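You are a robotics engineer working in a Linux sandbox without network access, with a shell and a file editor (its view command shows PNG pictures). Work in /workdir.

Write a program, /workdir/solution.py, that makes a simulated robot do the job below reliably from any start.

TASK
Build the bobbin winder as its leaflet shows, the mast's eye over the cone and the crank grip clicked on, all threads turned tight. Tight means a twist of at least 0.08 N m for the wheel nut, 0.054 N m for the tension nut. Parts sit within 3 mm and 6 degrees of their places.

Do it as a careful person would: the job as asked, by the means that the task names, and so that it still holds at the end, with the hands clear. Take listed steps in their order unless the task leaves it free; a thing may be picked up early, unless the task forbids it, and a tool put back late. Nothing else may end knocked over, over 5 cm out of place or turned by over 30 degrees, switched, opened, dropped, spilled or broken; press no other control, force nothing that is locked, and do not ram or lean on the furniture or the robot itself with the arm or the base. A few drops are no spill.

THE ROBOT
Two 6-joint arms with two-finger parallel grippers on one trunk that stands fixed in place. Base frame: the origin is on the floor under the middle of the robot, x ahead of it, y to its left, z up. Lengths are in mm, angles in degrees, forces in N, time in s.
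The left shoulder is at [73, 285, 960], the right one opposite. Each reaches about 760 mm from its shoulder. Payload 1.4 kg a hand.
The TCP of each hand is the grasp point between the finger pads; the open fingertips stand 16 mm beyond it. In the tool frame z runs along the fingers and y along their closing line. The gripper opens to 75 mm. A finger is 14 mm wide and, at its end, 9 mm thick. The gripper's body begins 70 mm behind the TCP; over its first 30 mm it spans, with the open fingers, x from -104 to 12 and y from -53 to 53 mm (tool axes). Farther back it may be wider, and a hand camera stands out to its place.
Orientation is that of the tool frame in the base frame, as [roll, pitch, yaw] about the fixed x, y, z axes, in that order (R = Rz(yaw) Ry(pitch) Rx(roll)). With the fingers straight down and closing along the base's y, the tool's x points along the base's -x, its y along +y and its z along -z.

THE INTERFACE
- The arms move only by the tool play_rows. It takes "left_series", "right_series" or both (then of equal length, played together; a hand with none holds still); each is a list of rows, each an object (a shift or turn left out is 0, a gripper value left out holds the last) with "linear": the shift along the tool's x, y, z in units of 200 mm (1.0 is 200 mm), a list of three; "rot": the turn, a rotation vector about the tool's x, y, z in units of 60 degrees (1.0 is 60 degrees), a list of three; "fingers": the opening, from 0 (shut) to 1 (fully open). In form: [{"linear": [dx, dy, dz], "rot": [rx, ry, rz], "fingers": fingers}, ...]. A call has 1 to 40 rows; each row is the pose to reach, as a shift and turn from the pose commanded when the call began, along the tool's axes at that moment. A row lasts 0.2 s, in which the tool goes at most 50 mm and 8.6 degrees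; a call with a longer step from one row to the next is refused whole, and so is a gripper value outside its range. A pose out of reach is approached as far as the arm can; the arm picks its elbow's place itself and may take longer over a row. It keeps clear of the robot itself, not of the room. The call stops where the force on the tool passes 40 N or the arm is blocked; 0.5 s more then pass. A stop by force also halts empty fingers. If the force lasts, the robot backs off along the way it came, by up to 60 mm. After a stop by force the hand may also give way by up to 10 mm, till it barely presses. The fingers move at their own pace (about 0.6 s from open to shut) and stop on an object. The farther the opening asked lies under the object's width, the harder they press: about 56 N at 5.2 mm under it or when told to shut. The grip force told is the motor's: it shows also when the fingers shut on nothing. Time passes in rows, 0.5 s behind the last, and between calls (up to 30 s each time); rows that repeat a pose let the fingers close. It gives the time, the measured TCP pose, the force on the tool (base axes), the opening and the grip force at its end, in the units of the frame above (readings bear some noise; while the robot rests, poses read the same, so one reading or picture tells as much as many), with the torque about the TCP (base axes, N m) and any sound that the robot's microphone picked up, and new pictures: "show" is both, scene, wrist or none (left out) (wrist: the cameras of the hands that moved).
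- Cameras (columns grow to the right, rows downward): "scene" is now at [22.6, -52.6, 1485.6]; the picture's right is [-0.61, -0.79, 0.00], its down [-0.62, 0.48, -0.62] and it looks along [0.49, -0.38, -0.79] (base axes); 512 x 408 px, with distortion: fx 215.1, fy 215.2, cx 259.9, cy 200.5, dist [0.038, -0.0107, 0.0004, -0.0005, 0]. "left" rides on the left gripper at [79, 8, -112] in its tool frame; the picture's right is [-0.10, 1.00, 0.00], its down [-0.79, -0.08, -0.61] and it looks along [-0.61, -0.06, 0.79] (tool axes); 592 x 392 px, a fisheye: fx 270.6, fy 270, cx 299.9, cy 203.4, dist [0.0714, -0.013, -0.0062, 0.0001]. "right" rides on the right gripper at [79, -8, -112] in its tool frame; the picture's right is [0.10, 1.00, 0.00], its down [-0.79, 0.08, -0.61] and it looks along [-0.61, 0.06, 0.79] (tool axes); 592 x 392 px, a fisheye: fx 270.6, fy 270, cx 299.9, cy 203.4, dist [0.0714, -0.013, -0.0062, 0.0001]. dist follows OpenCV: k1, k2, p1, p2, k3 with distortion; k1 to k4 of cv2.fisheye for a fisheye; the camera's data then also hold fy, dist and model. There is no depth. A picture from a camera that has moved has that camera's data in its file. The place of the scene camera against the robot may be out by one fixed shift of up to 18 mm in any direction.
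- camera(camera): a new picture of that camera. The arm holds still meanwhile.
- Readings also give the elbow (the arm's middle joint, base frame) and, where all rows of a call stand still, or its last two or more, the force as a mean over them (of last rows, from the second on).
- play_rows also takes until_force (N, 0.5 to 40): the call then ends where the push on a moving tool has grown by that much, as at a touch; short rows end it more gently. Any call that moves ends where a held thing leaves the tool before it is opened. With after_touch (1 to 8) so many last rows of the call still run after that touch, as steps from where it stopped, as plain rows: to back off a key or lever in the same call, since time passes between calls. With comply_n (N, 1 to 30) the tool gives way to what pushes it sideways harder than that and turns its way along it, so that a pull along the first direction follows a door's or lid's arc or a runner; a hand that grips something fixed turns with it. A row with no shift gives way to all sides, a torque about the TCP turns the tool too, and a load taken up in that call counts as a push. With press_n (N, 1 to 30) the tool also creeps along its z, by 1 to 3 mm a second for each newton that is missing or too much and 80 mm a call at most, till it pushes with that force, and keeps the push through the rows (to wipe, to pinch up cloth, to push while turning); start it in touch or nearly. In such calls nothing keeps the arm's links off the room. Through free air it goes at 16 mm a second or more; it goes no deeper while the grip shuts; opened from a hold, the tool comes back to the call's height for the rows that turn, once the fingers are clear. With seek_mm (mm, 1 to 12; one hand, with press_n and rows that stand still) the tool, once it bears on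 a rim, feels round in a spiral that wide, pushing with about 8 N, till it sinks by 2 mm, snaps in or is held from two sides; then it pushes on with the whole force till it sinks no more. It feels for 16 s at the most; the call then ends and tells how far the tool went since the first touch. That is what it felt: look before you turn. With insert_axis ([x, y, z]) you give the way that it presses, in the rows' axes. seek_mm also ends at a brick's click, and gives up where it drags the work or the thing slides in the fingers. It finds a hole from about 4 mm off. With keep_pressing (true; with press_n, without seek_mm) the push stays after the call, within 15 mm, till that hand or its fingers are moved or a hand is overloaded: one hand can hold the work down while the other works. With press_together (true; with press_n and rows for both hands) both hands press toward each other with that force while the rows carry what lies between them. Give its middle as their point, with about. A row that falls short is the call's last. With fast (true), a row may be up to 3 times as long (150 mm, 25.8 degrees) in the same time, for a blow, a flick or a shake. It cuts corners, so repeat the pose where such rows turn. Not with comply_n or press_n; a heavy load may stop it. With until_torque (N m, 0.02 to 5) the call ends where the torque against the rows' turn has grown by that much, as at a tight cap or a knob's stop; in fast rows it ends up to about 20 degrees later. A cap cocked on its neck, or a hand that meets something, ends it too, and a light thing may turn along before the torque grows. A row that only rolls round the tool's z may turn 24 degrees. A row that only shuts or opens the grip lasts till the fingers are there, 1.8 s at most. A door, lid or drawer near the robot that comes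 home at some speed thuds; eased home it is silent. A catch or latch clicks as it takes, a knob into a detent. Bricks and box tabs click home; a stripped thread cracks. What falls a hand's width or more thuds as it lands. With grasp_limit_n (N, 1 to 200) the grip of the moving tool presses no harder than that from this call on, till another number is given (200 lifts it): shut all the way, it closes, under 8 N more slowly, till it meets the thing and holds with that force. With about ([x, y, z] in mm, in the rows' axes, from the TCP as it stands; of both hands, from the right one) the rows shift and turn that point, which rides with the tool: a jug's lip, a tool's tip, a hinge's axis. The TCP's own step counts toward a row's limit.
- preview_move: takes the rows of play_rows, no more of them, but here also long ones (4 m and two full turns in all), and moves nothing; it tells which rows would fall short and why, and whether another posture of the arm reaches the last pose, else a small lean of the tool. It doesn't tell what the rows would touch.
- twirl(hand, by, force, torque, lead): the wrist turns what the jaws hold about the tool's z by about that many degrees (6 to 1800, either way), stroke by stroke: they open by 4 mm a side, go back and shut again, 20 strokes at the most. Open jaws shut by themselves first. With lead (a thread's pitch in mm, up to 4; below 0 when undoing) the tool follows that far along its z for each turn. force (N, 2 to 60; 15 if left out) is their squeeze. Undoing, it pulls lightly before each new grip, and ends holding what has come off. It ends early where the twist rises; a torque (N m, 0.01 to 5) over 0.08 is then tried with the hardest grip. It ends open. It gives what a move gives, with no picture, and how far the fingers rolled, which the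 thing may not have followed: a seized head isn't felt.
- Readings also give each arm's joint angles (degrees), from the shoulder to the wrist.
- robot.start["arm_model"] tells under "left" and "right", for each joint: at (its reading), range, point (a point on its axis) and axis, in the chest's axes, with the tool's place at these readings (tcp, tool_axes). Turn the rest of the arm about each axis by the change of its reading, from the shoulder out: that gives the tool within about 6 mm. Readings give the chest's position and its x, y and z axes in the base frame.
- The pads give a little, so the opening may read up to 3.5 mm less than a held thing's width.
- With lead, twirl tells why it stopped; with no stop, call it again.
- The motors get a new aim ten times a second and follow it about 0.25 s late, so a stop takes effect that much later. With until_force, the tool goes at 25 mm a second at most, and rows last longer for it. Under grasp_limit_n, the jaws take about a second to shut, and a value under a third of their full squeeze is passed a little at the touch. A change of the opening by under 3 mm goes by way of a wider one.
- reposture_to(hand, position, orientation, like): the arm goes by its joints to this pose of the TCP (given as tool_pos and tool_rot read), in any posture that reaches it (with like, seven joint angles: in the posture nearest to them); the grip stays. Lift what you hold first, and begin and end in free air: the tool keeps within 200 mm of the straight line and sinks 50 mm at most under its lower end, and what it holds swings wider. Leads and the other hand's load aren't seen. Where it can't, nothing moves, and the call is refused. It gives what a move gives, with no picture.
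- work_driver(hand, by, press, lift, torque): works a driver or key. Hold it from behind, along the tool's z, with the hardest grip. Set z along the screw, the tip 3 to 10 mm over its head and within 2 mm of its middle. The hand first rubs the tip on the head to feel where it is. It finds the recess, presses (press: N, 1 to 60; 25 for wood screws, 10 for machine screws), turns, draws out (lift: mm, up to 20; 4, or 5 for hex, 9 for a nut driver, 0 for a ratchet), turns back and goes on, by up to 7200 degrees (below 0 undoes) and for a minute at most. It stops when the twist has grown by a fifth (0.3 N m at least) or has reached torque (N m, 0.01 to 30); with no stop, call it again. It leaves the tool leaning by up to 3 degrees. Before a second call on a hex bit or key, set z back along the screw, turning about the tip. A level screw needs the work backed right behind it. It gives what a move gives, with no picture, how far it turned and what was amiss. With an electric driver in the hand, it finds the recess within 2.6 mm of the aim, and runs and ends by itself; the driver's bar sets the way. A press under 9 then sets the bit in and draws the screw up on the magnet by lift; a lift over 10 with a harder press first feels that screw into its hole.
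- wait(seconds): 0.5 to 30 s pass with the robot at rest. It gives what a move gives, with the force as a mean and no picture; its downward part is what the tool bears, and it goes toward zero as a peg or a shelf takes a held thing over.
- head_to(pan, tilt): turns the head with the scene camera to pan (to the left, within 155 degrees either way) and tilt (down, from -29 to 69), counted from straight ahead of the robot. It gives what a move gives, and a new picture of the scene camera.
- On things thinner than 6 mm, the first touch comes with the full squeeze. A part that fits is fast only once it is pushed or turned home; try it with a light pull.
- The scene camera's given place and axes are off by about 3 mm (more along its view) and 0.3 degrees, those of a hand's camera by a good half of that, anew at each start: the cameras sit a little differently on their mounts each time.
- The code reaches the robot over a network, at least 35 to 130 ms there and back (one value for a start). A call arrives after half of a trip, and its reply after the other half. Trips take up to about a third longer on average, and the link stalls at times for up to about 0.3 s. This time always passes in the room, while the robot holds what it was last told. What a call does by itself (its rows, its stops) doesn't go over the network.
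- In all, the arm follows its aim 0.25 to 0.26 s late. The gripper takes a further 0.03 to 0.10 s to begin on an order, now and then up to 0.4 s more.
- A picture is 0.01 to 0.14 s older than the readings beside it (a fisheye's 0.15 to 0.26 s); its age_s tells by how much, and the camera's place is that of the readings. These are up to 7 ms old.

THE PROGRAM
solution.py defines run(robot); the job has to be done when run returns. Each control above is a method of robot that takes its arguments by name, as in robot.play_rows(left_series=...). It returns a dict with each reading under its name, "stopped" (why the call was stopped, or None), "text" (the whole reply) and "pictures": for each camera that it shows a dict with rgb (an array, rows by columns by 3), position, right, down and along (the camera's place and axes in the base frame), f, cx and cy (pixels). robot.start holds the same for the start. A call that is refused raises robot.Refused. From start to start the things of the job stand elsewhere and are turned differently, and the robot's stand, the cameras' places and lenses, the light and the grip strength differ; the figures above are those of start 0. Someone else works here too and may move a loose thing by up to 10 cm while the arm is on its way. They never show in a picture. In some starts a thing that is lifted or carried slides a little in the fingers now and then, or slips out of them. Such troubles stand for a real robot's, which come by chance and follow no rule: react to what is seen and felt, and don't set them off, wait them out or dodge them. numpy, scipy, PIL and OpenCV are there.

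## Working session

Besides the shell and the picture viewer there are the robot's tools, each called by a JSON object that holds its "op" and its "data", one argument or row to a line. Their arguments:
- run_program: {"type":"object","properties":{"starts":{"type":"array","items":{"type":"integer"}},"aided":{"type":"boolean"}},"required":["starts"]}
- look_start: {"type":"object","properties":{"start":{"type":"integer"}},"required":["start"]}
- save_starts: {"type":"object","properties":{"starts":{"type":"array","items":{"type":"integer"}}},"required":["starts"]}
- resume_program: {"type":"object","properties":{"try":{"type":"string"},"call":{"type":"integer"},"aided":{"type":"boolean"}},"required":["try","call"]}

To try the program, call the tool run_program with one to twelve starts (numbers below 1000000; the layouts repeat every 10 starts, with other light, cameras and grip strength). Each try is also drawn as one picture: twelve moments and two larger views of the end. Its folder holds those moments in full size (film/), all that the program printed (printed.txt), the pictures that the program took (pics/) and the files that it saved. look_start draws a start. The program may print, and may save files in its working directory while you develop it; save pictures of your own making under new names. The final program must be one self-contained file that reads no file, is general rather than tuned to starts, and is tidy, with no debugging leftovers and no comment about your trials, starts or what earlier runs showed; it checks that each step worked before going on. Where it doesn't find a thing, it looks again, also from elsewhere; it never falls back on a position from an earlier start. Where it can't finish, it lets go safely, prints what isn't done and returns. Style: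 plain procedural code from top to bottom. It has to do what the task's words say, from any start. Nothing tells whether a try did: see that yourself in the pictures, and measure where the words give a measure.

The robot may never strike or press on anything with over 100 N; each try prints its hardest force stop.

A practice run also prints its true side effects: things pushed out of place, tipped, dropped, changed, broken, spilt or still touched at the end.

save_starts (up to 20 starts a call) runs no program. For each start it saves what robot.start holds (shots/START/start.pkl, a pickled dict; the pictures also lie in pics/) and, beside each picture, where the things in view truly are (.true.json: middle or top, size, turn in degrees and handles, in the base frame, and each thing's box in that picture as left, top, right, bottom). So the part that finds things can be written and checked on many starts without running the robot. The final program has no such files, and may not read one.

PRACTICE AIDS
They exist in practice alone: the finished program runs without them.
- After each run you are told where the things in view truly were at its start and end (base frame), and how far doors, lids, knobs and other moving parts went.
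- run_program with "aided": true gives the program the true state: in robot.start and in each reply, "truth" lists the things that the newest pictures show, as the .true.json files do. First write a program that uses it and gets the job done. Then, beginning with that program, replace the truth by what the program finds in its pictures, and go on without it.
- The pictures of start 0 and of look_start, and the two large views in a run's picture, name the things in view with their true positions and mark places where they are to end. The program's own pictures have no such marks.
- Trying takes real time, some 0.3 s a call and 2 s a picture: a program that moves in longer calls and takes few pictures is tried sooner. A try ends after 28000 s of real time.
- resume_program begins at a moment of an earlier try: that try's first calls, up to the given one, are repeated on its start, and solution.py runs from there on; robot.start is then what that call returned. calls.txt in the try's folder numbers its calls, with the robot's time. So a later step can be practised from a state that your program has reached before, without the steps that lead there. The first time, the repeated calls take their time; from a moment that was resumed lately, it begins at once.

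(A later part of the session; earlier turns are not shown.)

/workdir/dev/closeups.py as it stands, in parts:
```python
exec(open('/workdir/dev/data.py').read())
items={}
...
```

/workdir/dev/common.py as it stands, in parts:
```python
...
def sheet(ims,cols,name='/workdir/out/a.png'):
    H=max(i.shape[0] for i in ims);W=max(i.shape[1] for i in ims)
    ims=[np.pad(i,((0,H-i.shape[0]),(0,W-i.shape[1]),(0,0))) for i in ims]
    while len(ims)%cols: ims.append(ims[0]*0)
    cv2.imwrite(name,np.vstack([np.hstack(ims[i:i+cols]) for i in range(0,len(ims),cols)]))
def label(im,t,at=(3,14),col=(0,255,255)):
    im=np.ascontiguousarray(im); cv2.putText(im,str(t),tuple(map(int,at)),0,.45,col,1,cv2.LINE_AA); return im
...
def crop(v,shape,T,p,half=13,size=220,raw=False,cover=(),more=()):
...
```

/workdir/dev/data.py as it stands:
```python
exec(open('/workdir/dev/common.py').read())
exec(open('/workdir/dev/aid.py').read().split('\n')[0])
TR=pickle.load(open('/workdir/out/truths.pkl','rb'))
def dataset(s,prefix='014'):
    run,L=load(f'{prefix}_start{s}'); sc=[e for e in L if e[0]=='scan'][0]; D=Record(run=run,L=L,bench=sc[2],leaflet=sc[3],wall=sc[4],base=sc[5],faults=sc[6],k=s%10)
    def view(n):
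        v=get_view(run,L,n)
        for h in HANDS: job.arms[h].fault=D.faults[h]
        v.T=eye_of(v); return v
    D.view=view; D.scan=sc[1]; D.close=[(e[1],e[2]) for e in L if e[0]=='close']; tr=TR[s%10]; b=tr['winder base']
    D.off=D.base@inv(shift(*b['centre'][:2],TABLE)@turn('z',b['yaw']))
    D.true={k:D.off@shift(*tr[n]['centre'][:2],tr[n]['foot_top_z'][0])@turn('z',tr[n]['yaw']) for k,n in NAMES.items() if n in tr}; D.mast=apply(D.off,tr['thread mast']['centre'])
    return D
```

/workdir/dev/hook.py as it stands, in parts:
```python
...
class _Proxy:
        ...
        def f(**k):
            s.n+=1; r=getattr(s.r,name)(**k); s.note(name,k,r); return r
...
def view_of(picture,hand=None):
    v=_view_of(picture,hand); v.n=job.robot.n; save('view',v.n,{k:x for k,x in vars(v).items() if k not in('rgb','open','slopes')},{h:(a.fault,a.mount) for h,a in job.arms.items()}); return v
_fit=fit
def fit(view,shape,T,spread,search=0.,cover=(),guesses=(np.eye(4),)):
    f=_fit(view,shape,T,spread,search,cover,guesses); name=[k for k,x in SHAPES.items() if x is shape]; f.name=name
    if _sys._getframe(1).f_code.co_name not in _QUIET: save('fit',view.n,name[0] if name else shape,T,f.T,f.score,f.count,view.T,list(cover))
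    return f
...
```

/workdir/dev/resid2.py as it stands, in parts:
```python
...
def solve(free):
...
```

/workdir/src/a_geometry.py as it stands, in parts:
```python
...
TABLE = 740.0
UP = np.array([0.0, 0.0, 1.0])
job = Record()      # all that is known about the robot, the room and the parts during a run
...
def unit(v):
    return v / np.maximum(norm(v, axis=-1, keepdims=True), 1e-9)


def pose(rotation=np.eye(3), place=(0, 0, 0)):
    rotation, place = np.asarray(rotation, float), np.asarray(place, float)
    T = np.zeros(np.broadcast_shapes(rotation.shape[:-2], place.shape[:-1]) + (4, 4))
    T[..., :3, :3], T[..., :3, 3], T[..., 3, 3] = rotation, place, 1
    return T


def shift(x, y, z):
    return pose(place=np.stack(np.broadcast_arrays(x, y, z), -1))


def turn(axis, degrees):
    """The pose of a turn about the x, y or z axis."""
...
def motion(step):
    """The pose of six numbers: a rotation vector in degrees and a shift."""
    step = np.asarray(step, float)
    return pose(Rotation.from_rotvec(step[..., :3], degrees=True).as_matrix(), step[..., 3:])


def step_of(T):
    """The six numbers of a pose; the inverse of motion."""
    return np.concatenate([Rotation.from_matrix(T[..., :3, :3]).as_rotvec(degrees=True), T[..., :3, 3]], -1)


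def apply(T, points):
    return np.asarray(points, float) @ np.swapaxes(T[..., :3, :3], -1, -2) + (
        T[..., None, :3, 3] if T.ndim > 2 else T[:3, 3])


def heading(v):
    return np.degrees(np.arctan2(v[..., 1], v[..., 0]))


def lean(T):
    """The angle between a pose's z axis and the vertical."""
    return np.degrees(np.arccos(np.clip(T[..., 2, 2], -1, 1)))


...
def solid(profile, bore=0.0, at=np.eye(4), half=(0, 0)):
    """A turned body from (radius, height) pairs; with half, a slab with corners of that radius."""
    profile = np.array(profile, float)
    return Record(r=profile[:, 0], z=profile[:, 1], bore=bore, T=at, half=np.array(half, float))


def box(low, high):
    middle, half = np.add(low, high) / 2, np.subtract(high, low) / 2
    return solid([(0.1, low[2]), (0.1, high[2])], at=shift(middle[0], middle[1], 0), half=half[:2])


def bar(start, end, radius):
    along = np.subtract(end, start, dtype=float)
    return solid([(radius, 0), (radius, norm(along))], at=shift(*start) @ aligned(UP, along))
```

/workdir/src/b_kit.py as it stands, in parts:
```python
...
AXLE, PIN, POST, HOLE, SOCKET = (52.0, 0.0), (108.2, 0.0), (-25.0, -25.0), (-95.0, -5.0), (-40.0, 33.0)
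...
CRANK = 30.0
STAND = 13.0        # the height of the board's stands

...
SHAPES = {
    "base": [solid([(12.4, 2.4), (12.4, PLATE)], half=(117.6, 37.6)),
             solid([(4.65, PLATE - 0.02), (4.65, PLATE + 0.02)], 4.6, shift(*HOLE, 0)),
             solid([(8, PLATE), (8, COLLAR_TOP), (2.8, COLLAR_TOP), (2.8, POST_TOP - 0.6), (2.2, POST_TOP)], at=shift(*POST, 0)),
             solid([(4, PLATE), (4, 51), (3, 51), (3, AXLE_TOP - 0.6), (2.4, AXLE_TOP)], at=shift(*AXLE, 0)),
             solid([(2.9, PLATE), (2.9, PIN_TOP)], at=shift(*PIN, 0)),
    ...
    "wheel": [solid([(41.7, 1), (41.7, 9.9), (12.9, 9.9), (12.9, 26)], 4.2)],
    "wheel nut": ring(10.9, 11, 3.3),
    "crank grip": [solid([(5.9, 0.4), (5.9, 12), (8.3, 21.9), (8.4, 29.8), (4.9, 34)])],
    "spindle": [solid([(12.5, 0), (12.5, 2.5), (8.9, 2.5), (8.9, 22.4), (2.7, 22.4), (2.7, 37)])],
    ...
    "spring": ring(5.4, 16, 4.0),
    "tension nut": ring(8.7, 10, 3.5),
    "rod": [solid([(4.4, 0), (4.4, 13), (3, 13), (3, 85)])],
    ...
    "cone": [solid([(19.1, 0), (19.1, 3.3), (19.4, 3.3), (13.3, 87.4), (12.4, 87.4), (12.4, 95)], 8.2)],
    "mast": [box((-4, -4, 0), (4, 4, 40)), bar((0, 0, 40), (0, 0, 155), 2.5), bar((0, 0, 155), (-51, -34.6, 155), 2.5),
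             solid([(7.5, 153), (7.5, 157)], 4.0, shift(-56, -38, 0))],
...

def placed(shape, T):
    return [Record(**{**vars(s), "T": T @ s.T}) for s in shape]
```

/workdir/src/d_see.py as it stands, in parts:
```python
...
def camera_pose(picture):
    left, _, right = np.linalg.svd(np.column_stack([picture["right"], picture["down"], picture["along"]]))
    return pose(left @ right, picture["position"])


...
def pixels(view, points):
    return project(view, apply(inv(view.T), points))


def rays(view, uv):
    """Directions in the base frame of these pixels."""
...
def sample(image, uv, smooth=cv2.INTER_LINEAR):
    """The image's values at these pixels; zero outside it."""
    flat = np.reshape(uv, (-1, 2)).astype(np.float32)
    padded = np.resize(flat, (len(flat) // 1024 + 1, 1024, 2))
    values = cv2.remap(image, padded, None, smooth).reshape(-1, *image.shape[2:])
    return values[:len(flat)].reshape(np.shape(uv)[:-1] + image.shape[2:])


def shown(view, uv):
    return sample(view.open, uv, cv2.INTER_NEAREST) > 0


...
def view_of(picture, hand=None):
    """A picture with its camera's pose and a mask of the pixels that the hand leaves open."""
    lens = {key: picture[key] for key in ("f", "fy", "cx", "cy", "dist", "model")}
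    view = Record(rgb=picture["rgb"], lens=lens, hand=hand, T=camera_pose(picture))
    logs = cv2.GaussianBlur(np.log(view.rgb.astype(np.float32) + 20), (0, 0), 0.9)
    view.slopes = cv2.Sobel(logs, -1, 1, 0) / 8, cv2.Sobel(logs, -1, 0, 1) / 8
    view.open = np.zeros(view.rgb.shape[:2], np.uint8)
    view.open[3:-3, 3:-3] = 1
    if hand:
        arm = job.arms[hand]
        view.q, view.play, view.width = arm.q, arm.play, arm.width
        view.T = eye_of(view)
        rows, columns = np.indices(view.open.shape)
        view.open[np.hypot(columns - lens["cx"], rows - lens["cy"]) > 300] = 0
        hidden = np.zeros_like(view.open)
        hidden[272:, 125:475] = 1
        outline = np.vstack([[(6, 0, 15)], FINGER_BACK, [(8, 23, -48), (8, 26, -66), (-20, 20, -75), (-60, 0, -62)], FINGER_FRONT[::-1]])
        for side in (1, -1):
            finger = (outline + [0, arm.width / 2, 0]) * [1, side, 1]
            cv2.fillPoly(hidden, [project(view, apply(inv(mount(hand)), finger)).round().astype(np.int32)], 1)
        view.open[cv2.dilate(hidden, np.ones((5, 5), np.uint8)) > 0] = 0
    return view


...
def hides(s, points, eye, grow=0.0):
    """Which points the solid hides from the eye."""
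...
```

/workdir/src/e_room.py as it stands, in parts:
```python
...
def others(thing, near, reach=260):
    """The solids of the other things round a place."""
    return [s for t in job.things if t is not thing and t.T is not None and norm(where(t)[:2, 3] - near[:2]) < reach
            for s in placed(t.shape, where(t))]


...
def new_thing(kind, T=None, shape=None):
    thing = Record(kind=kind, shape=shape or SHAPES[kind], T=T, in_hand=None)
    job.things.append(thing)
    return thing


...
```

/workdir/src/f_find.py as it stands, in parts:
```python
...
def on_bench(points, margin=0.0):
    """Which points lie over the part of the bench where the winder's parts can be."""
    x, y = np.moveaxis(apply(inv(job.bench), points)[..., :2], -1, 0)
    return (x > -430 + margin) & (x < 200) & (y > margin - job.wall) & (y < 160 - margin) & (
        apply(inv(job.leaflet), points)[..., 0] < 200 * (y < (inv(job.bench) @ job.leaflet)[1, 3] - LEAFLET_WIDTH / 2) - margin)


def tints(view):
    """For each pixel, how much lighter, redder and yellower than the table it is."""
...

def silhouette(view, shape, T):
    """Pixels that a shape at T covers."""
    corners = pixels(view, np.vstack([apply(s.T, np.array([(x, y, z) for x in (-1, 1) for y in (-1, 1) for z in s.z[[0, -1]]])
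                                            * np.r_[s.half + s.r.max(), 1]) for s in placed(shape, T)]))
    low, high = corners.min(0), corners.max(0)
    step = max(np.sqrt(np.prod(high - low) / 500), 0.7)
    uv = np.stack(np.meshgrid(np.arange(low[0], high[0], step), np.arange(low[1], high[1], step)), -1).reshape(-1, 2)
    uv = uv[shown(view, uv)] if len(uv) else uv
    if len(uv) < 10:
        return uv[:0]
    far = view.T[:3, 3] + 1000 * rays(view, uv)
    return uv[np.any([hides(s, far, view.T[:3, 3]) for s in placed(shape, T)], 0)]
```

```bash
cd /workdir && cat >> src/f_find.py <<'E'


def likeness(tint, kind):
    """How well pixels match the colour of this kind of thing, from 0 to 1."""
    light, red, yellow = LOOKS[kind]
    hue = np.exp(-0.5 * ((tint[..., 1] - red) ** 2 + (tint[..., 2] - yellow) ** 2) / (0.05 + 0.22 * np.hypot(red, yellow)) ** 2)
    return hue * np.clip(tint[..., 0] / light, 0, 1) if light else hue


def sharpness(view, points):
    """How well a picture shows these points; zero where it doesn't."""
    eye = view.T[:3, 3]
    over_trunk = eye[0] + (points[..., 0] - eye[0]) * (eye[2] - 855) / (eye[2] - points[..., 2]) < 172
    return shown(view, pixels(view, points)) * ~(over_trunk & (eye[2] > 855)) * (200 / norm(points - eye, axis=-1)) ** 3


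def best_views(views, point, count):
    rated = sorted(((sharpness(view, point + [(0, 0, 0), (12, 0, 0), (-12, 0, 0), (0, 12, 0), (0, -12, 0)]).min(), i)
                    for i, view in enumerate(views)), reverse=True)
    return [views[i] for rate, i in rated[:count] if rate > 0.15 * rated[0][0]]


def sight(view, thing, search=0.0):
    """Fits a thing in a picture; a good fit corrects its pose and narrows the doubt about it."""
    blur = np.diag(np.repeat([0.3, 0.5 + norm(thing.T[:3, 3] - view.T[:3, 3]) / 200], 3) ** 2)
    found = fit(view, thing.shape, thing.T, thing.doubt + blur, search, others(thing, thing.T[:3, 3]))
    covered = silhouette(view, thing.shape, found.T, others(thing, thing.T[:3, 3]))
    found.colour = likeness(sample(tints(view), covered), thing.kind).mean() if len(covered) else 0.0
    found.good = found.score > 0.42 and found.colour > 0.15
    if found.good:
        weight = found.info - found.info @ np.linalg.solve(found.info + inv(blur), found.info)
        thing.T = thing.T @ motion(thing.doubt @ np.linalg.solve(thing.doubt + blur, step_of(inv(thing.T) @ found.T)))
        thing.doubt = inv(inv(thing.doubt) + weight)
    return found


CELL = 2.0
BENCH_GRID = np.stack(np.meshgrid(np.arange(-450, 200, CELL), np.arange(-640, 180, CELL), [0], indexing="ij"), -1)[:, :, 0]


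def bench_map(views, kind, height):
    """Points of the bench at this height, and how much all pictures together show this kind's colour there."""
    points = apply(job.bench, BENCH_GRID + height * UP)
    total, weights = np.zeros(points.shape[:2]), np.full(points.shape[:2], 0.01)
    for view in views:
        if height not in view.maps:
            view.maps[height] = pixels(view, points).astype(np.float32), sharpness(view, points).astype(np.float16)
        uv, weight = view.maps[height]
        total += weight * cv2.remap(likeness(tints(view), kind).astype(np.float32), uv, None, cv2.INTER_LINEAR)
        weights += weight
    return points, (total / weights).astype(np.float32)


def patches(views, kind, height, half, radius, count):
    """Level poses, best first, of patches of this kind's colour that have the form of a rounded slab."""
    points, like = bench_map(views, kind, height)
    side = np.arange(-int((max(half) + radius + 14) / CELL), int((max(half) + radius + 14) / CELL) + 1) * CELL
    cells, yaws, scores = np.stack(np.meshgrid(side, side, indexing="ij"), -1), np.arange(0, 180, min(180, 330 / (max(half) + 1e-9))), []
    for yaw in yaws:
        out = norm(np.maximum(abs(cells @ turn("z", yaw)[:2, :2]) - half, 0), axis=-1) - radius
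        inside, around = out < 0, (out > 4) & (out < 12)
        scores.append(cv2.filter2D(like, -1, (inside / inside.sum() - 1.3 * around / around.sum()).astype(np.float32)))
    best, found = np.max(scores, 0) * on_bench(points), []
    for thing in job.things:
        if thing.T is not None and thing.kind not in ("mast", "rod"):
            s = placed(thing.shape, thing.T)[0]
            local = abs(apply(inv(s.T), points))
            if height < thing.T[2, 3] - TABLE + s.z[-1] + 4:
                best[norm(np.maximum(local[..., :2] - s.half, 0), axis=-1) < s.r.max() + 2] = 0
    while len(found) < count and best.max() > 0.04:
        i, j = np.unravel_index(np.argmax(best), best.shape)
        yaw = heading(job.bench[:3, 0]) + yaws[np.argmax([score[i, j] for score in scores])]
        found.append((best[i, j], shift(*points[i, j, :2], TABLE) @ turn("z", yaw)))
        best[norm(points - points[i, j], axis=-1) < radius + max(half) + 10] = 0
    return found


def try_pose(views, thing, T, doubt):
    """How well a thing at about T explains its best pictures; it is left at the fitted pose."""
    thing.T, thing.doubt = T, np.diag(np.square(doubt, dtype=float))
    fits = [sight(view, thing, 7) for view in best_views(views, apply(T, (0, 0, thing.shape[0].z[-1] / 2)), 3)]
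    return fits
E
python - <<'E'
p='/workdir/src/f_find.py'; s=open(p).read()
s=s.replace('''def silhouette(view, shape, T):
    """Pixels that a shape at T covers."""''','''def silhouette(view, shape, T, cover):
    """Pixels that a shape at T covers, and the solids in cover leave open."""''')
s=s.replace('''    far = view.T[:3, 3] + 1000 * rays(view, uv)
    return uv[np.any([hides(s, far, view.T[:3, 3]) for s in placed(shape, T)], 0)]
''','''    eye, along = view.T[:3, 3], rays(view, uv)
    covered = np.any([hides(s, eye + 1000 * along, eye) for s in placed(shape, T)], 0)
    for s in cover:
        covered &= ~hides(s, eye + (norm(T[:3, 3] - eye) - 12) * along, eye)
    return uv[covered]
''')
open(p,'w').write(s)
p='/workdir/src/d_see.py'; s=open(p).read()
s=s.replace("lens=lens, hand=hand, T=camera_pose(picture))","lens=lens, hand=hand, T=camera_pose(picture), maps={})")
open(p,'w').write(s)
p='/workdir/src/b_kit.py'; s=open(p).read()
s=s.replace('''

def placed(''','''
# Colours, as logarithms: how much lighter (0 for any lightness), redder and yellower than the table.
WOOD, BRASS, STEEL, BLACK = (0, 0.29, 0.37), (0, 0.25, 0.84), (0.25, 0, 0), (-0.65, 0, 0)
LOOKS = {"board": WOOD, "block": WOOD, "washer": BRASS, "wheel": (0, 1.02, 0.07), "wheel nut": BLACK, "crank grip": WOOD,
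         "spindle": STEEL, "tyre": BLACK, "bobbin": (0, -0.26, -0.12), "disc": (0.4, 0.02, 0.01), "spring": STEEL,
         "tension nut": BRASS, "rod": (0, 0.05, 0.03), "seat": (0.4, 0.01, 0.05), "cone": (0, 0.62, 0.81), "mast": (0, 0, 0)}


def placed(''')
open(p,'w').write(s)
E
sed -i "s/if k not in('rgb','open','slopes')/if k not in('rgb','open','slopes','maps','tints')/" dev/hook.py
cat > /tmp/t.py <<'E'
exec(open('/workdir/dev/data.py').read())
res={}
for s in range(30,40):
    t0=time.time(); D=dataset(s); job.bench,job.leaflet,job.wall=D.bench,D.leaflet,600; job.things=[]; new_thing('base',D.base)
    views=[v for v in map(D.view,D.scan[-6:]+D.scan[:1]+D.scan[6:7]) if not np.isnan(v.T).any()]
    w,d,d2=D.true['washer'],D.true['disc'],D.true['disc2']; D.true['board']=shift(*((w+d+d2)/3)[:2,3],TABLE); D.true['block']=shift(0,0,-6)@D.true['rod']@shift(25,0,0)
    for kind,h in (('wheel',10),('cone',22),('seat',6),('board',6),('block',22),('washer',16),('disc',16),('bobbin',10),('tension nut',6),('crank grip',22),('tyre',6),('wheel nut',6),('spindle',16),('spring',10)):
        sh=SHAPES[kind][0]; th=new_thing(kind); trues=[T for k,T in D.true.items() if k.rstrip('2')==kind]; keep=[]
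        for rank,(sc,T) in enumerate(patches(views,kind,h,sh.half,sh.r.max(),6)):
            if kind in('washer','disc'): T=shift(0,0,STAND)@T
            fs=try_pose(views,th,T,(.3,.3,3 if sh.half.any() else .3,6,6,.3)); ok=min(norm((T_-th.T)[:2,3]) for T_ in trues)<12
            res.setdefault(kind,[]).append((s,ok,rank,sc,np.mean([f.score for f in fs] or [0]),np.mean([f.colour for f in fs] or [0]),len(fs)))
            if ok: keep.append(th.T)
        th.T=None
        for T in keep: new_thing(kind,T)
        if len(keep)!=len(trues): print(s,'miss',kind,len(keep))
print(time.time()-t0); pickle.dump(res,open('/tmp/res.pkl','wb'))
for k,a in res.items():
    a=np.array(a); t=a[a[:,1]>0]; f=a[a[:,1]==0]
    print(f'{k:12} true rank<={t[:,2].max():.0f} min',t[:,3:6].min(0),'med',np.median(t[:,3:6],0),'| false',*[x[[0,3,4,5]] for x in f[np.argsort(-f[:,4]*np.sqrt(f[:,5]))][:3]])
E
python /tmp/t.py
```

```text
30 miss spring 0
33 miss spring 0
35 miss cone 0
14.477168083190918
wheel        true rank<=0 min [0.76 0.73 0.84] med [0.84 0.81 0.88] | false [35.    0.17  0.38  0.12] [31.    0.13  0.3   0.18] [36.    0.08  0.29  0.13]
cone         true rank<=0 min [0.3  0.36 0.4 ] med [0.53 0.64 0.57] | false [32.    0.3   0.54  0.69] [35.    0.5   0.51  0.62] [35.    0.28  0.38  0.69]
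seat         true rank<=0 min [0.64 0.76 0.73] med [0.7  0.8  0.82] | false [34.    0.35  0.42  0.79] [35.    0.34  0.4   0.65] [30.    0.17  0.37  0.73]
board        true rank<=0 min [0.48 0.39 0.69] med [0.7  0.48 0.73] | false [31.    0.42  0.47  0.86] [37.    0.41  0.44  0.9 ] [36.    0.42  0.43  0.86]
block        true rank<=1 min [0.49 0.42 0.82] med [0.56 0.67 0.89] | false [33.    0.31  0.54  0.93] [35.    0.46  0.57  0.76] [37.    0.52  0.55  0.72]
washer       true rank<=0 min [0.35 0.45 0.53] med [0.64 0.72 0.86] | false [31.    0.24  0.5   0.51] [35.    0.17  0.5   0.46] [36.    0.17  0.54  0.39]
disc         true rank<=1 min [0.6  0.8  0.72] med [0.78 0.88 0.82] | false [34.    0.56  0.6   0.67] [32.    0.57  0.56  0.65] [38.    0.51  0.49  0.63]
bobbin       true rank<=0 min [0.46 0.64 0.71] med [0.76 0.84 0.87] | false [35.    0.11  0.4   0.44] [30.    0.09  0.28  0.3 ] [37.    0.11  0.48  0.05]
tension nut  true rank<=0 min [0.48 0.57 0.47] med [0.72 0.8  0.68] | false [38.    0.54  0.57  0.45] [32.    0.51  0.58  0.42] [36.    0.23  0.5   0.54]
crank grip   true rank<=0 min [0.65 0.69 0.72] med [0.74 0.76 0.84] | false [35.    0.4   0.5   0.67] [36.    0.45  0.42  0.86] [31.    0.42  0.5   0.6 ]
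tyre         true rank<=1 min [0.53 0.46 0.6 ] med [0.59 0.72 0.8 ] | false [35.    0.35  0.49  0.54] [36.    0.61  0.44  0.66] [31.    0.61  0.43  0.68]
wheel nut    true rank<=2 min [0.25 0.63 0.35] med [0.59 0.77 0.8 ] | false [31.    0.24  0.43  0.67] [33.    0.34  0.43  0.65] [37.    0.44  0.42  0.67]
spindle      true rank<=3 min [0.23 0.53 0.24] med [0.44 0.64 0.46] | false [33.    0.46  0.46  0.42] [35.    0.48  0.42  0.46] [33.    0.47  0.42  0.44]
spring       true rank<=4 min [0.28 0.62 0.27] med [0.46 0.64 0.52] | false [33.    0.71  0.58  0.66] [34.    0.45  0.47  0.79] [33.    0.49  0.49  0.68]
```

```bash
cd /workdir && python - <<'E'
p='/workdir/src/f_find.py'; s=open(p).read()
s=s.replace('''    best, found = np.max(scores, 0) * on_bench(points), []
    for thing in job.things:
        if thing.T is not None and thing.kind not in ("mast", "rod"):
            s = placed(thing.shape, thing.T)[0]
            local = abs(apply(inv(s.T), points))
            if height < thing.T[2, 3] - TABLE + s.z[-1] + 4:
                best[norm(np.maximum(local[..., :2] - s.half, 0), axis=-1) < s.r.max() + 2] = 0
''','''    best, found = np.max(scores, 0) * on_bench(points) * np.exp(-(np.maximum(BENCH_GRID[..., 1] - 20, 0) / 70) ** 2), []
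    for thing in taken:
        s = placed(thing.shape, thing.T)[0]
        best[norm(np.maximum(abs(apply(inv(s.T), points))[..., :2] - s.half, 0), axis=-1) < s.r.max() + 3] = 0
''').replace("def patches(views, kind, height, half, radius, count):","def patches(views, kind, height, half, radius, count, taken):")
s=s[:s.index('def try_pose')]+'''def try_pose(views, thing, T, doubt, search=7.0):
    """How well a thing at about T explains its best pictures; it is left at the fitted pose."""
    thing.T, thing.doubt = T, np.diag(np.square(doubt, dtype=float))
    middle = apply(T, (0, 0, thing.shape[0].z[-1] / 2))
    fits = [sight(view, thing, search) for view in best_views(views, middle, 3)]
    return sum(found.score + 0.25 * found.colour for found in fits) / (len(fits) + 0.1)


def upright(thing):
    return thing.T is not None and lean(thing.T) < 20


def find_upright(views, thing, foot=0.0):
    """Rated guesses about a thing that stands this high over the table."""
    body = thing.shape[0]
    height = 6 * round(min(foot + 0.6 * body.z[-1], 24) / 6)
    taken = [t for t in job.things if t is not thing and upright(t) and (t.kind == "board") != bool(foot) or t is job.base]
    taken = [t for t in job.things if t is not thing and upright(t) and not (foot and t.kind == "board")
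             and not (thing.kind == "board" and t.kind in ("washer", "disc"))]
    found, guesses = patches(views, thing.kind, height, body.half, body.r.max(), 7, taken), []
    for strength, T in found:
        if strength > 0.3 * found[0][0]:
            doubt = (0.3, 0.3, 3 if body.half.any() else 0.3, 7, 7, 0.3)
            rating = try_pose(views, thing, shift(0, 0, foot) @ T, doubt, 20 if thing.kind == "cone" else 7)
            guesses.append((rating + 0.25 * strength, thing.T, thing.doubt))
    return guesses


def ridge(views, starts, ends, radius):
    """How clearly the pictures show a thin bar between each start and end."""
    total = 0
    for view in views:
        points = starts[..., None, :] + np.linspace(0.1, 0.9, 14)[:, None] * (ends - starts)[..., None, :]
        across = unit(np.cross((ends - starts)[..., None, :], points - view.T[:3, 3]))
        uv = pixels(view, points)
        step = pixels(view, points + across) - uv
        reach = radius + 2 / norm(step, axis=-1, keepdims=True)
        middle, left, right = (sample(tints(view), uv + side * reach * step) for side in (0, 1, -1))
        contrast = np.minimum(norm(middle - left, axis=-1), norm(middle - right, axis=-1)) - 2 * abs(middle[..., 1:]).max(-1) * 0.2
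        total = total + (np.clip(contrast, 0, 0.3) * shown(view, uv)).mean(-1)
    return total / max(len(views), 1) / 0.3


def find_mast(views, mast):
    """Rated guesses about the lying mast: first its black foot, then its stem, then its arm."""
    guesses, taken = [], [t for t in job.things if t is not mast and upright(t) and t.kind not in ("block", "rod")]
    for strength, foot in patches(views, "tyre", 6, np.array([16.0, 0.0]), 4.5, 5, taken):
        yaw, rise, side = (a.ravel() for a in np.meshgrid(np.r_[-13:14, 167:194], np.arange(-2, 13, 2.0), (-2, 0, 2)))
        poses = foot @ turn("z", yaw) @ shift(0, side, 5) @ turn("y", 90 - rise) @ shift(0, 0, -MAST_FOOT / 2)
        near = best_views(views, foot[:3, 3], 4)
        stems = ridge(near, apply(poses, [(0, 0, MAST_FOOT)])[:, 0], apply(poses, [(0, 0, MAST_TOP)])[:, 0], 2.5) - rise / 300
        if stems.max() > 0.15:
            roll, along = (a.ravel() for a in np.meshgrid(np.arange(0, 360, 4.0), np.arange(-9, 10, 1.5)))
            poses = poses[np.argmax(stems)] @ shift(0, 0, along) @ turn("z", roll)
            bend, eye = np.moveaxis(apply(poses, [(0, 0, MAST_TOP), (*MAST_EYE, MAST_TOP)]), 1, 0)
            arms = ridge(best_views(views, bend.mean(0), 4), bend, eye, 2.5) * (eye[:, 2] > TABLE + 1) - (eye[:, 2] - TABLE) / 500
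            rating = try_pose(views, mast, poses[np.argmax(arms)], (2, 2, 5, 3, 3, 4), 0)
            guesses.append((rating + 0.3 * (strength + stems.max() + arms.max()), mast.T, mast.doubt))
    return guesses
'''
s=s.replace('''    taken = [t for t in job.things if t is not thing and upright(t) and (t.kind == "board") != bool(foot) or t is job.base]
''','')
open(p,'w').write(s)
p='/workdir/src/b_kit.py'; s=open(p).read()
a=s.index('    "mast": ['); b=s.index('}\n',a)
s=s[:a]+'''    "mast": [box((-4, -4, 0), (4, 4, MAST_FOOT)), bar((0, 0, MAST_FOOT), (0, 0, MAST_TOP), 2.5),
             bar((0, 0, MAST_TOP), (*0.9 * MAST_EYE, MAST_TOP), 2.5), solid([(7.5, -2), (7.5, 2)], 4.0, shift(*MAST_EYE, MAST_TOP))],
'''+s[b:]
s=s.replace("STAND = 13.0","MAST_FOOT, MAST_TOP, MAST_EYE = 40.0, 155.0, np.subtract(HOLE, SOCKET)\nSTAND = 13.0")
open(p,'w').write(s)
E
cat > dev/findtest.py <<'E'
exec(open('/workdir/dev/data.py').read())
ims=[]; found={}
for s in map(int,sys.argv[1:] or range(30,40)):
    t0=time.time(); D=dataset(s); job.bench,job.leaflet,job.wall=D.bench,D.leaflet,600; job.things=[]; job.base=new_thing('base',D.base)
    views=[v for v in map(D.view,D.scan[-6:]+D.scan[:1]+D.scan[6:7]) if not np.isnan(v.T).any()]
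    w,d,d2=D.true['washer'],D.true['disc'],D.true['disc2']; D.true['board']=shift(*((w+d+d2)/3)[:2,3],TABLE); D.true['block']=shift(0,0,-6)@D.true['rod']@shift(25,0,0); txt=''
    for kind in ('wheel','cone','seat','washer','disc','disc','board','crank grip','block','bobbin','tension nut','tyre','wheel nut','mast','spindle','spring'):
        th=new_thing(kind); g=find_mast(views,th) if kind=='mast' else find_upright(views,th,STAND*(kind in('washer','disc')))
        g.sort(key=lambda x:-x[0]); th.T=None
        if not g: txt+=f' {kind}:NONE'; continue
        _,th.T,th.doubt=g[0]
        if kind=='mast':
            err=norm(apply(th.T,(-29,-20.5,79))-D.mast); found[s]=th.T
            for v in best_views(views,D.mast,2): ims.append(label(crop(v,th.shape,th.T,(-20,-15,80),105,300),s))
        else: err=min(norm((T-th.T)[:2,3]) for k,T in D.true.items() if k.rstrip('2')==kind)
        second=g[1][0] if len(g)>1 else 0
        if err>7 or kind=='mast' or (g[0][0]-second<.15 and kind!='disc') or g[0][0]<.75: txt+=f' {kind}:{g[0][0]:.2f}/{second:.2f} e{err:.0f}'
    print(s,f'{time.time()-t0:.0f}s',txt)
sheet(ims,6); pickle.dump(found,open('out/masts.pkl','wb'))
E
python dev/findtest.py
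```

```text
30 18s  cone:0.64/0.52 e8 washer:0.64/0.47 e10 mast:1.19/0.74 e5 spindle:0.74/0.43 e1 spring:0.62/0.56 e182
31 17s  seat:0.67/0.54 e8 mast:1.22/1.00 e5 spindle:0.70/0.46 e2
32 16s  cone:0.89/0.87 e11 block:0.64/0.38 e11 mast:1.51/0.93 e4
33 16s  mast:1.45/0.78 e1 spring:0.90/0.77 e2
34 12s  wheel:0.66/0.00 e13 tyre:0.82/0.68 e3 mast:1.38/0.88 e4
35 13s  cone:0.97/0.93 e5 seat:0.68/0.57 e7 mast:1.37/1.07 e4
36 17s  wheel:0.74/0.00 e13 cone:0.97/0.87 e5 seat:0.52/0.52 e431 disc:0.72/0.71 e450 mast:1.22/0.99 e6
37 17s  mast:1.32/1.07 e4
38 18s  mast:1.31/0.75 e6
39 19s  wheel:0.71/0.00 e11 mast:1.24/0.93 e9
```

```bash
cd /workdir && ls -la src dev && wc -l src/*.py && cat src/a_geometry.py src/b_kit.py
```

```text
dev:
total 232
drwxr-xr-x  3 agent agent 4096 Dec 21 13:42 .
drwxr-xr-x 10 agent agent 4096 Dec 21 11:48 ..
drwxr-xr-x  2 agent agent 4096 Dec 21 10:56 __pycache__
-rw-r--r--  1 agent agent 1448 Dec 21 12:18 aid.py
-rw-r--r--  1 agent agent  933 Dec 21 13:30 aims.py
-rw-r--r--  1 agent agent 1497 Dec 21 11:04 base0.py
-rw-r--r--  1 agent agent  938 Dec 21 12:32 bias.py
-rwxr-xr-x  1 agent agent  257 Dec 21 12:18 build.sh
-rw-r--r--  1 agent agent 2196 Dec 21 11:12 cal1.py
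-rw-r--r--  1 agent agent 1192 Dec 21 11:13 cal2.py
-rw-r--r--  1 agent agent 1430 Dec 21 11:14 cal3.py
-rw-r--r--  1 agent agent 1873 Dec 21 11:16 cal4.py
-rw-r--r--  1 agent agent  579 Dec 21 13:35 closeups.py
-rw-r--r--  1 agent agent 4782 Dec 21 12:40 common.py
-rw-r--r--  1 agent agent 1068 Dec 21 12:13 crops.py
-rw-r--r--  1 agent agent  858 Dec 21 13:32 data.py
-rw-r--r--  1 agent agent 1368 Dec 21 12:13 dimbase.py
-rw-r--r--  1 agent agent 4373 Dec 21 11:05 dimfit.py
-rw-r--r--  1 agent agent 2077 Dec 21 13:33 dims.py
-rw-r--r--  1 agent agent 1200 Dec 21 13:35 dims2.py
-rw-r--r--  1 agent agent 3151 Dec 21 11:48 exp1.py
-rw-r--r--  1 agent agent  916 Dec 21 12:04 exp2.py
-rw-r--r--  1 agent agent 1460 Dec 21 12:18 exp3.py
-rw-r--r--  1 agent agent 2122 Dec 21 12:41 exp4.py
-rw-r--r--  1 agent agent 1095 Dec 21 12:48 exp5.py
-rw-r--r--  1 agent agent 1020 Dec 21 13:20 exp6.py
-rw-r--r--  1 agent agent 1519 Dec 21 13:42 findtest.py
-rw-r--r--  1 agent agent 1153 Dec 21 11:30 fing.py
-rw-r--r--  1 agent agent 2927 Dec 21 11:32 fing2.py
-rw-r--r--  1 agent agent  813 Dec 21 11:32 fing3.py
-rw-r--r--  1 agent agent  996 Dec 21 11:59 fits.py
-rw-r--r--  1 agent agent 2997 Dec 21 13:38 hook.py
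-rw-r--r--  1 agent agent  752 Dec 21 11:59 joints.py
-rw-r--r--  1 agent agent 1502 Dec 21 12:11 jplot.py
-rw-r--r--  1 agent agent 1197 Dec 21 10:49 kin.py
-rw-r--r--  1 agent agent 1251 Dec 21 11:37 lag.py
-rw-r--r--  1 agent agent  732 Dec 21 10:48 layouts.py
-rw-r--r--  1 agent agent  770 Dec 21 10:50 leaf.py
-rwxr-xr-x  1 agent agent  222 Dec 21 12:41 lg.sh
-rw-r--r--  1 agent agent 2873 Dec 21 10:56 lib0.py
-rw-r--r--  1 agent agent  901 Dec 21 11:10 maps.py
-rw-r--r--  1 agent agent 1342 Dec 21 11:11 masts.py
-rw-r--r--  1 agent agent  927 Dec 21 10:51 mont.py
-rw-r--r--  1 agent agent  659 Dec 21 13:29 moves.py
-rw-r--r--  1 agent agent 3364 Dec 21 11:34 parts0.py
-rw-r--r--  1 agent agent  978 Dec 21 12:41 put.py
-rw-r--r--  1 agent agent 1484 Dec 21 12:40 reach.py
-rw-r--r--  1 agent agent 1196 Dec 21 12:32 resid.py
-rw-r--r--  1 agent agent 2007 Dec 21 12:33 resid2.py
-rw-r--r--  1 agent agent 1063 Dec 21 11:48 room0.py
-rw-r--r--  1 agent agent  762 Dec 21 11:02 show5.py
-rw-r--r--  1 agent agent  491 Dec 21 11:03 show5b.py
-rw-r--r--  1 agent agent  539 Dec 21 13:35 showparts.py
-rw-r--r--  1 agent agent  480 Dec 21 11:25 showtag.py
-rw-r--r--  1 agent agent 5874 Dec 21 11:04 vis.py

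src:
total 84
drwxr-xr-x  2 agent agent  4096 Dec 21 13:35 .
drwxr-xr-x 10 agent agent  4096 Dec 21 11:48 ..
-rw-r--r--  1 agent agent  3235 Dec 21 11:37 a_geometry.py
-rw-r--r--  1 agent agent  3179 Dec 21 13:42 b_kit.py
-rw-r--r--  1 agent agent 16816 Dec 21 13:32 c_arm.py
-rw-r--r--  1 agent agent 15798 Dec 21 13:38 d_see.py
-rw-r--r--  1 agent agent 12211 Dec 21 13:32 e_room.py
-rw-r--r--  1 agent agent 10151 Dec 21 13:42 f_find.py
-rw-r--r--  1 agent agent  5378 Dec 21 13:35 g_handle.py
   97 src/a_geometry.py
   53 src/b_kit.py
  372 src/c_arm.py
  308 src/d_see.py
  245 src/e_room.py
  174 src/f_find.py
  113 src/g_handle.py
 1362 total
"""Builds the bobbin winder in the order of its leaflet.

The head camera finds the bench and the winder's base. The hand cameras find the parts by fitting
their outlines, and the same fits calibrate the soft arms. Lengths are in mm; poses are 4 x 4
matrices in the robot's base frame.
"""
from types import SimpleNamespace as Record

import cv2
import numpy as np
from numpy.linalg import inv, norm
from scipy.spatial.transform import Rotation

HANDS = ("left", "right")
TABLE = 740.0
UP = np.array([0.0, 0.0, 1.0])

job = Record()      # all that is known about the robot, the room and the parts during a run


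# ------------------------------------------------------------------ geometry

def unit(v):
    return v / np.maximum(norm(v, axis=-1, keepdims=True), 1e-9)


def pose(rotation=np.eye(3), place=(0, 0, 0)):
    rotation, place = np.asarray(rotation, float), np.asarray(place, float)
    T = np.zeros(np.broadcast_shapes(rotation.shape[:-2], place.shape[:-1]) + (4, 4))
    T[..., :3, :3], T[..., :3, 3], T[..., 3, 3] = rotation, place, 1
    return T


def shift(x, y, z):
    return pose(place=np.stack(np.broadcast_arrays(x, y, z), -1))


def turn(axis, degrees):
    """The pose of a turn about the x, y or z axis."""
    angle = np.radians(degrees)
    i, j = {"x": (1, 2), "y": (2, 0), "z": (0, 1)}[axis]
    T = np.tile(np.eye(4), np.shape(angle) + (1, 1))
    T[..., i, i] = T[..., j, j] = np.cos(angle)
    T[..., j, i], T[..., i, j] = np.sin(angle), -np.sin(angle)
    return T


def motion(step):
    """The pose of six numbers: a rotation vector in degrees and a shift."""
    step = np.asarray(step, float)
    return pose(Rotation.from_rotvec(step[..., :3], degrees=True).as_matrix(), step[..., 3:])


def step_of(T):
    """The six numbers of a pose; the inverse of motion."""
    return np.concatenate([Rotation.from_matrix(T[..., :3, :3]).as_rotvec(degrees=True), T[..., :3, 3]], -1)


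def apply(T, points):
    return np.asarray(points, float) @ np.swapaxes(T[..., :3, :3], -1, -2) + (
        T[..., None, :3, 3] if T.ndim > 2 else T[:3, 3])


def heading(v):
    return np.degrees(np.arctan2(v[..., 1], v[..., 0]))


def lean(T):
    """The angle between a pose's z axis and the vertical."""
    return np.degrees(np.arccos(np.clip(T[..., 2, 2], -1, 1)))


def wrap(degrees):
    return (degrees + 180) % 360 - 180


def aligned(a, b):
    """The shortest turn that takes direction a to direction b."""
    axis = np.cross(unit(a), unit(b))
    return motion(np.r_[unit(axis) * np.degrees(np.arctan2(norm(axis), unit(a) @ unit(b))), 0, 0, 0])


def solid(profile, bore=0.0, at=np.eye(4), half=(0, 0)):
    """A turned body from (radius, height) pairs; with half, a slab with corners of that radius."""
    profile = np.array(profile, float)
    return Record(r=profile[:, 0], z=profile[:, 1], bore=bore, T=at, half=np.array(half, float))


def box(low, high):
    middle, half = np.add(low, high) / 2, np.subtract(high, low) / 2
    return solid([(0.1, low[2]), (0.1, high[2])], at=shift(middle[0], middle[1], 0), half=half[:2])


def bar(start, end, radius):
    along = np.subtract(end, start, dtype=float)
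    return solid([(radius, 0), (radius, norm(along))], at=shift(*start) @ aligned(UP, along))


# ------------------------------------------------------------------ the kit

# Places on the winder's base, in its own frame.
PLATE = 20.0
AXLE, PIN, POST, HOLE, SOCKET = (52.0, 0.0), (108.2, 0.0), (-25.0, -25.0), (-95.0, -5.0), (-40.0, 33.0)
AXLE_TOP, PIN_TOP, POST_TOP, COLLAR_TOP, SOCKET_TOP = 57.0, 33.0, 64.2, 31.8, 30.0
CRANK = 30.0
MAST_FOOT, MAST_TOP, MAST_EYE = 40.0, 155.0, np.subtract(HOLE, SOCKET)
STAND = 13.0        # the height of the board's stands


def ring(radius, height, bore):
    return [solid([(radius, 0.7), (radius, height)], bore)]


SHAPES = {
    "base": [solid([(12.4, 2.4), (12.4, PLATE)], half=(117.6, 37.6)),
             solid([(4.65, PLATE - 0.02), (4.65, PLATE + 0.02)], 4.6, shift(*HOLE, 0)),
             solid([(8, PLATE), (8, COLLAR_TOP), (2.8, COLLAR_TOP), (2.8, POST_TOP - 0.6), (2.2, POST_TOP)], at=shift(*POST, 0)),
             solid([(4, PLATE), (4, 51), (3, 51), (3, AXLE_TOP - 0.6), (2.4, AXLE_TOP)], at=shift(*AXLE, 0)),
             solid([(2.9, PLATE), (2.9, PIN_TOP)], at=shift(*PIN, 0)),
             solid([(2, PLATE), (2, SOCKET_TOP)], at=shift(*SOCKET, 0), half=(6.7, 6.7)),
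             solid([(0.2, SOCKET_TOP - 0.02), (0.2, SOCKET_TOP + 0.02)], 0.1, shift(*SOCKET, 0), half=(4.4, 4.4))],
    "board": [solid([(0.1, 0.5), (0.1, 6)], half=(90, 25))] + [box((x - 6, -6, 6), (x + 6, 6, STAND)) for x in (-60, 0, 60)],
    "block": [solid([(0.1, 0.5), (0.1, 22)], half=(46, 22))],
    "washer": ring(10.7, 5, 4.5),
    "wheel": [solid([(41.7, 1), (41.7, 9.9), (12.9, 9.9), (12.9, 26)], 4.2)],
    "wheel nut": ring(10.9, 11, 3.3),
    "crank grip": [solid([(5.9, 0.4), (5.9, 12), (8.3, 21.9), (8.4, 29.8), (4.9, 34)])],
    "spindle": [solid([(12.5, 0), (12.5, 2.5), (8.9, 2.5), (8.9, 22.4), (2.7, 22.4), (2.7, 37)])],
    "tyre": ring(13.5, 9, 9.5),
    "bobbin": [solid([(10.1, 0.7), (10.1, 1.4), (4.5, 1.4), (4.5, 11.3), (10.1, 11.3), (10.1, 12)], 3.1)],
    "disc": [solid([(6, 0), (13.2, 2.8), (13.2, 3.7), (6, 5)], 3.1)],
    "spring": ring(5.4, 16, 4.0),
    "tension nut": ring(8.7, 10, 3.5),
    "rod": [solid([(4.4, 0), (4.4, 13), (3, 13), (3, 85)])],
    "seat": [solid([(22.9, 0.6), (22.9, 3.1), (11.3, 3.1), (9.5, 28)], 3.2)],
    "cone": [solid([(19.1, 0), (19.1, 3.3), (19.4, 3.3), (13.3, 87.4), (12.4, 87.4), (12.4, 95)], 8.2)],
    "mast": [box((-4, -4, 0), (4, 4, MAST_FOOT)), bar((0, 0, MAST_FOOT), (0, 0, MAST_TOP), 2.5),
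             bar((0, 0, MAST_TOP), (*0.9 * MAST_EYE, MAST_TOP), 2.5), solid([(7.5, -2), (7.5, 2)], 4.0, shift(*MAST_EYE, MAST_TOP))],
}

# Colours, as logarithms: how much lighter (0 for any lightness), redder and yellower than the table.
WOOD, BRASS, STEEL, BLACK = (0, 0.29, 0.37), (0, 0.25, 0.84), (0.25, 0, 0), (-0.65, 0, 0)
LOOKS = {"board": WOOD, "block": WOOD, "washer": BRASS, "wheel": (0, 1.02, 0.07), "wheel nut": BLACK, "crank grip": WOOD,
         "spindle": STEEL, "tyre": BLACK, "bobbin": (0, -0.26, -0.12), "disc": (0.4, 0.02, 0.01), "spring": STEEL,
         "tension nut": BRASS, "rod": (0, 0.05, 0.03), "seat": (0.4, 0.01, 0.05), "cone": (0, 0.62, 0.81), "mast": (0, 0, 0)}


def placed(shape, T):
    return [Record(**{**vars(s), "T": T @ s.T}) for s in shape]
```

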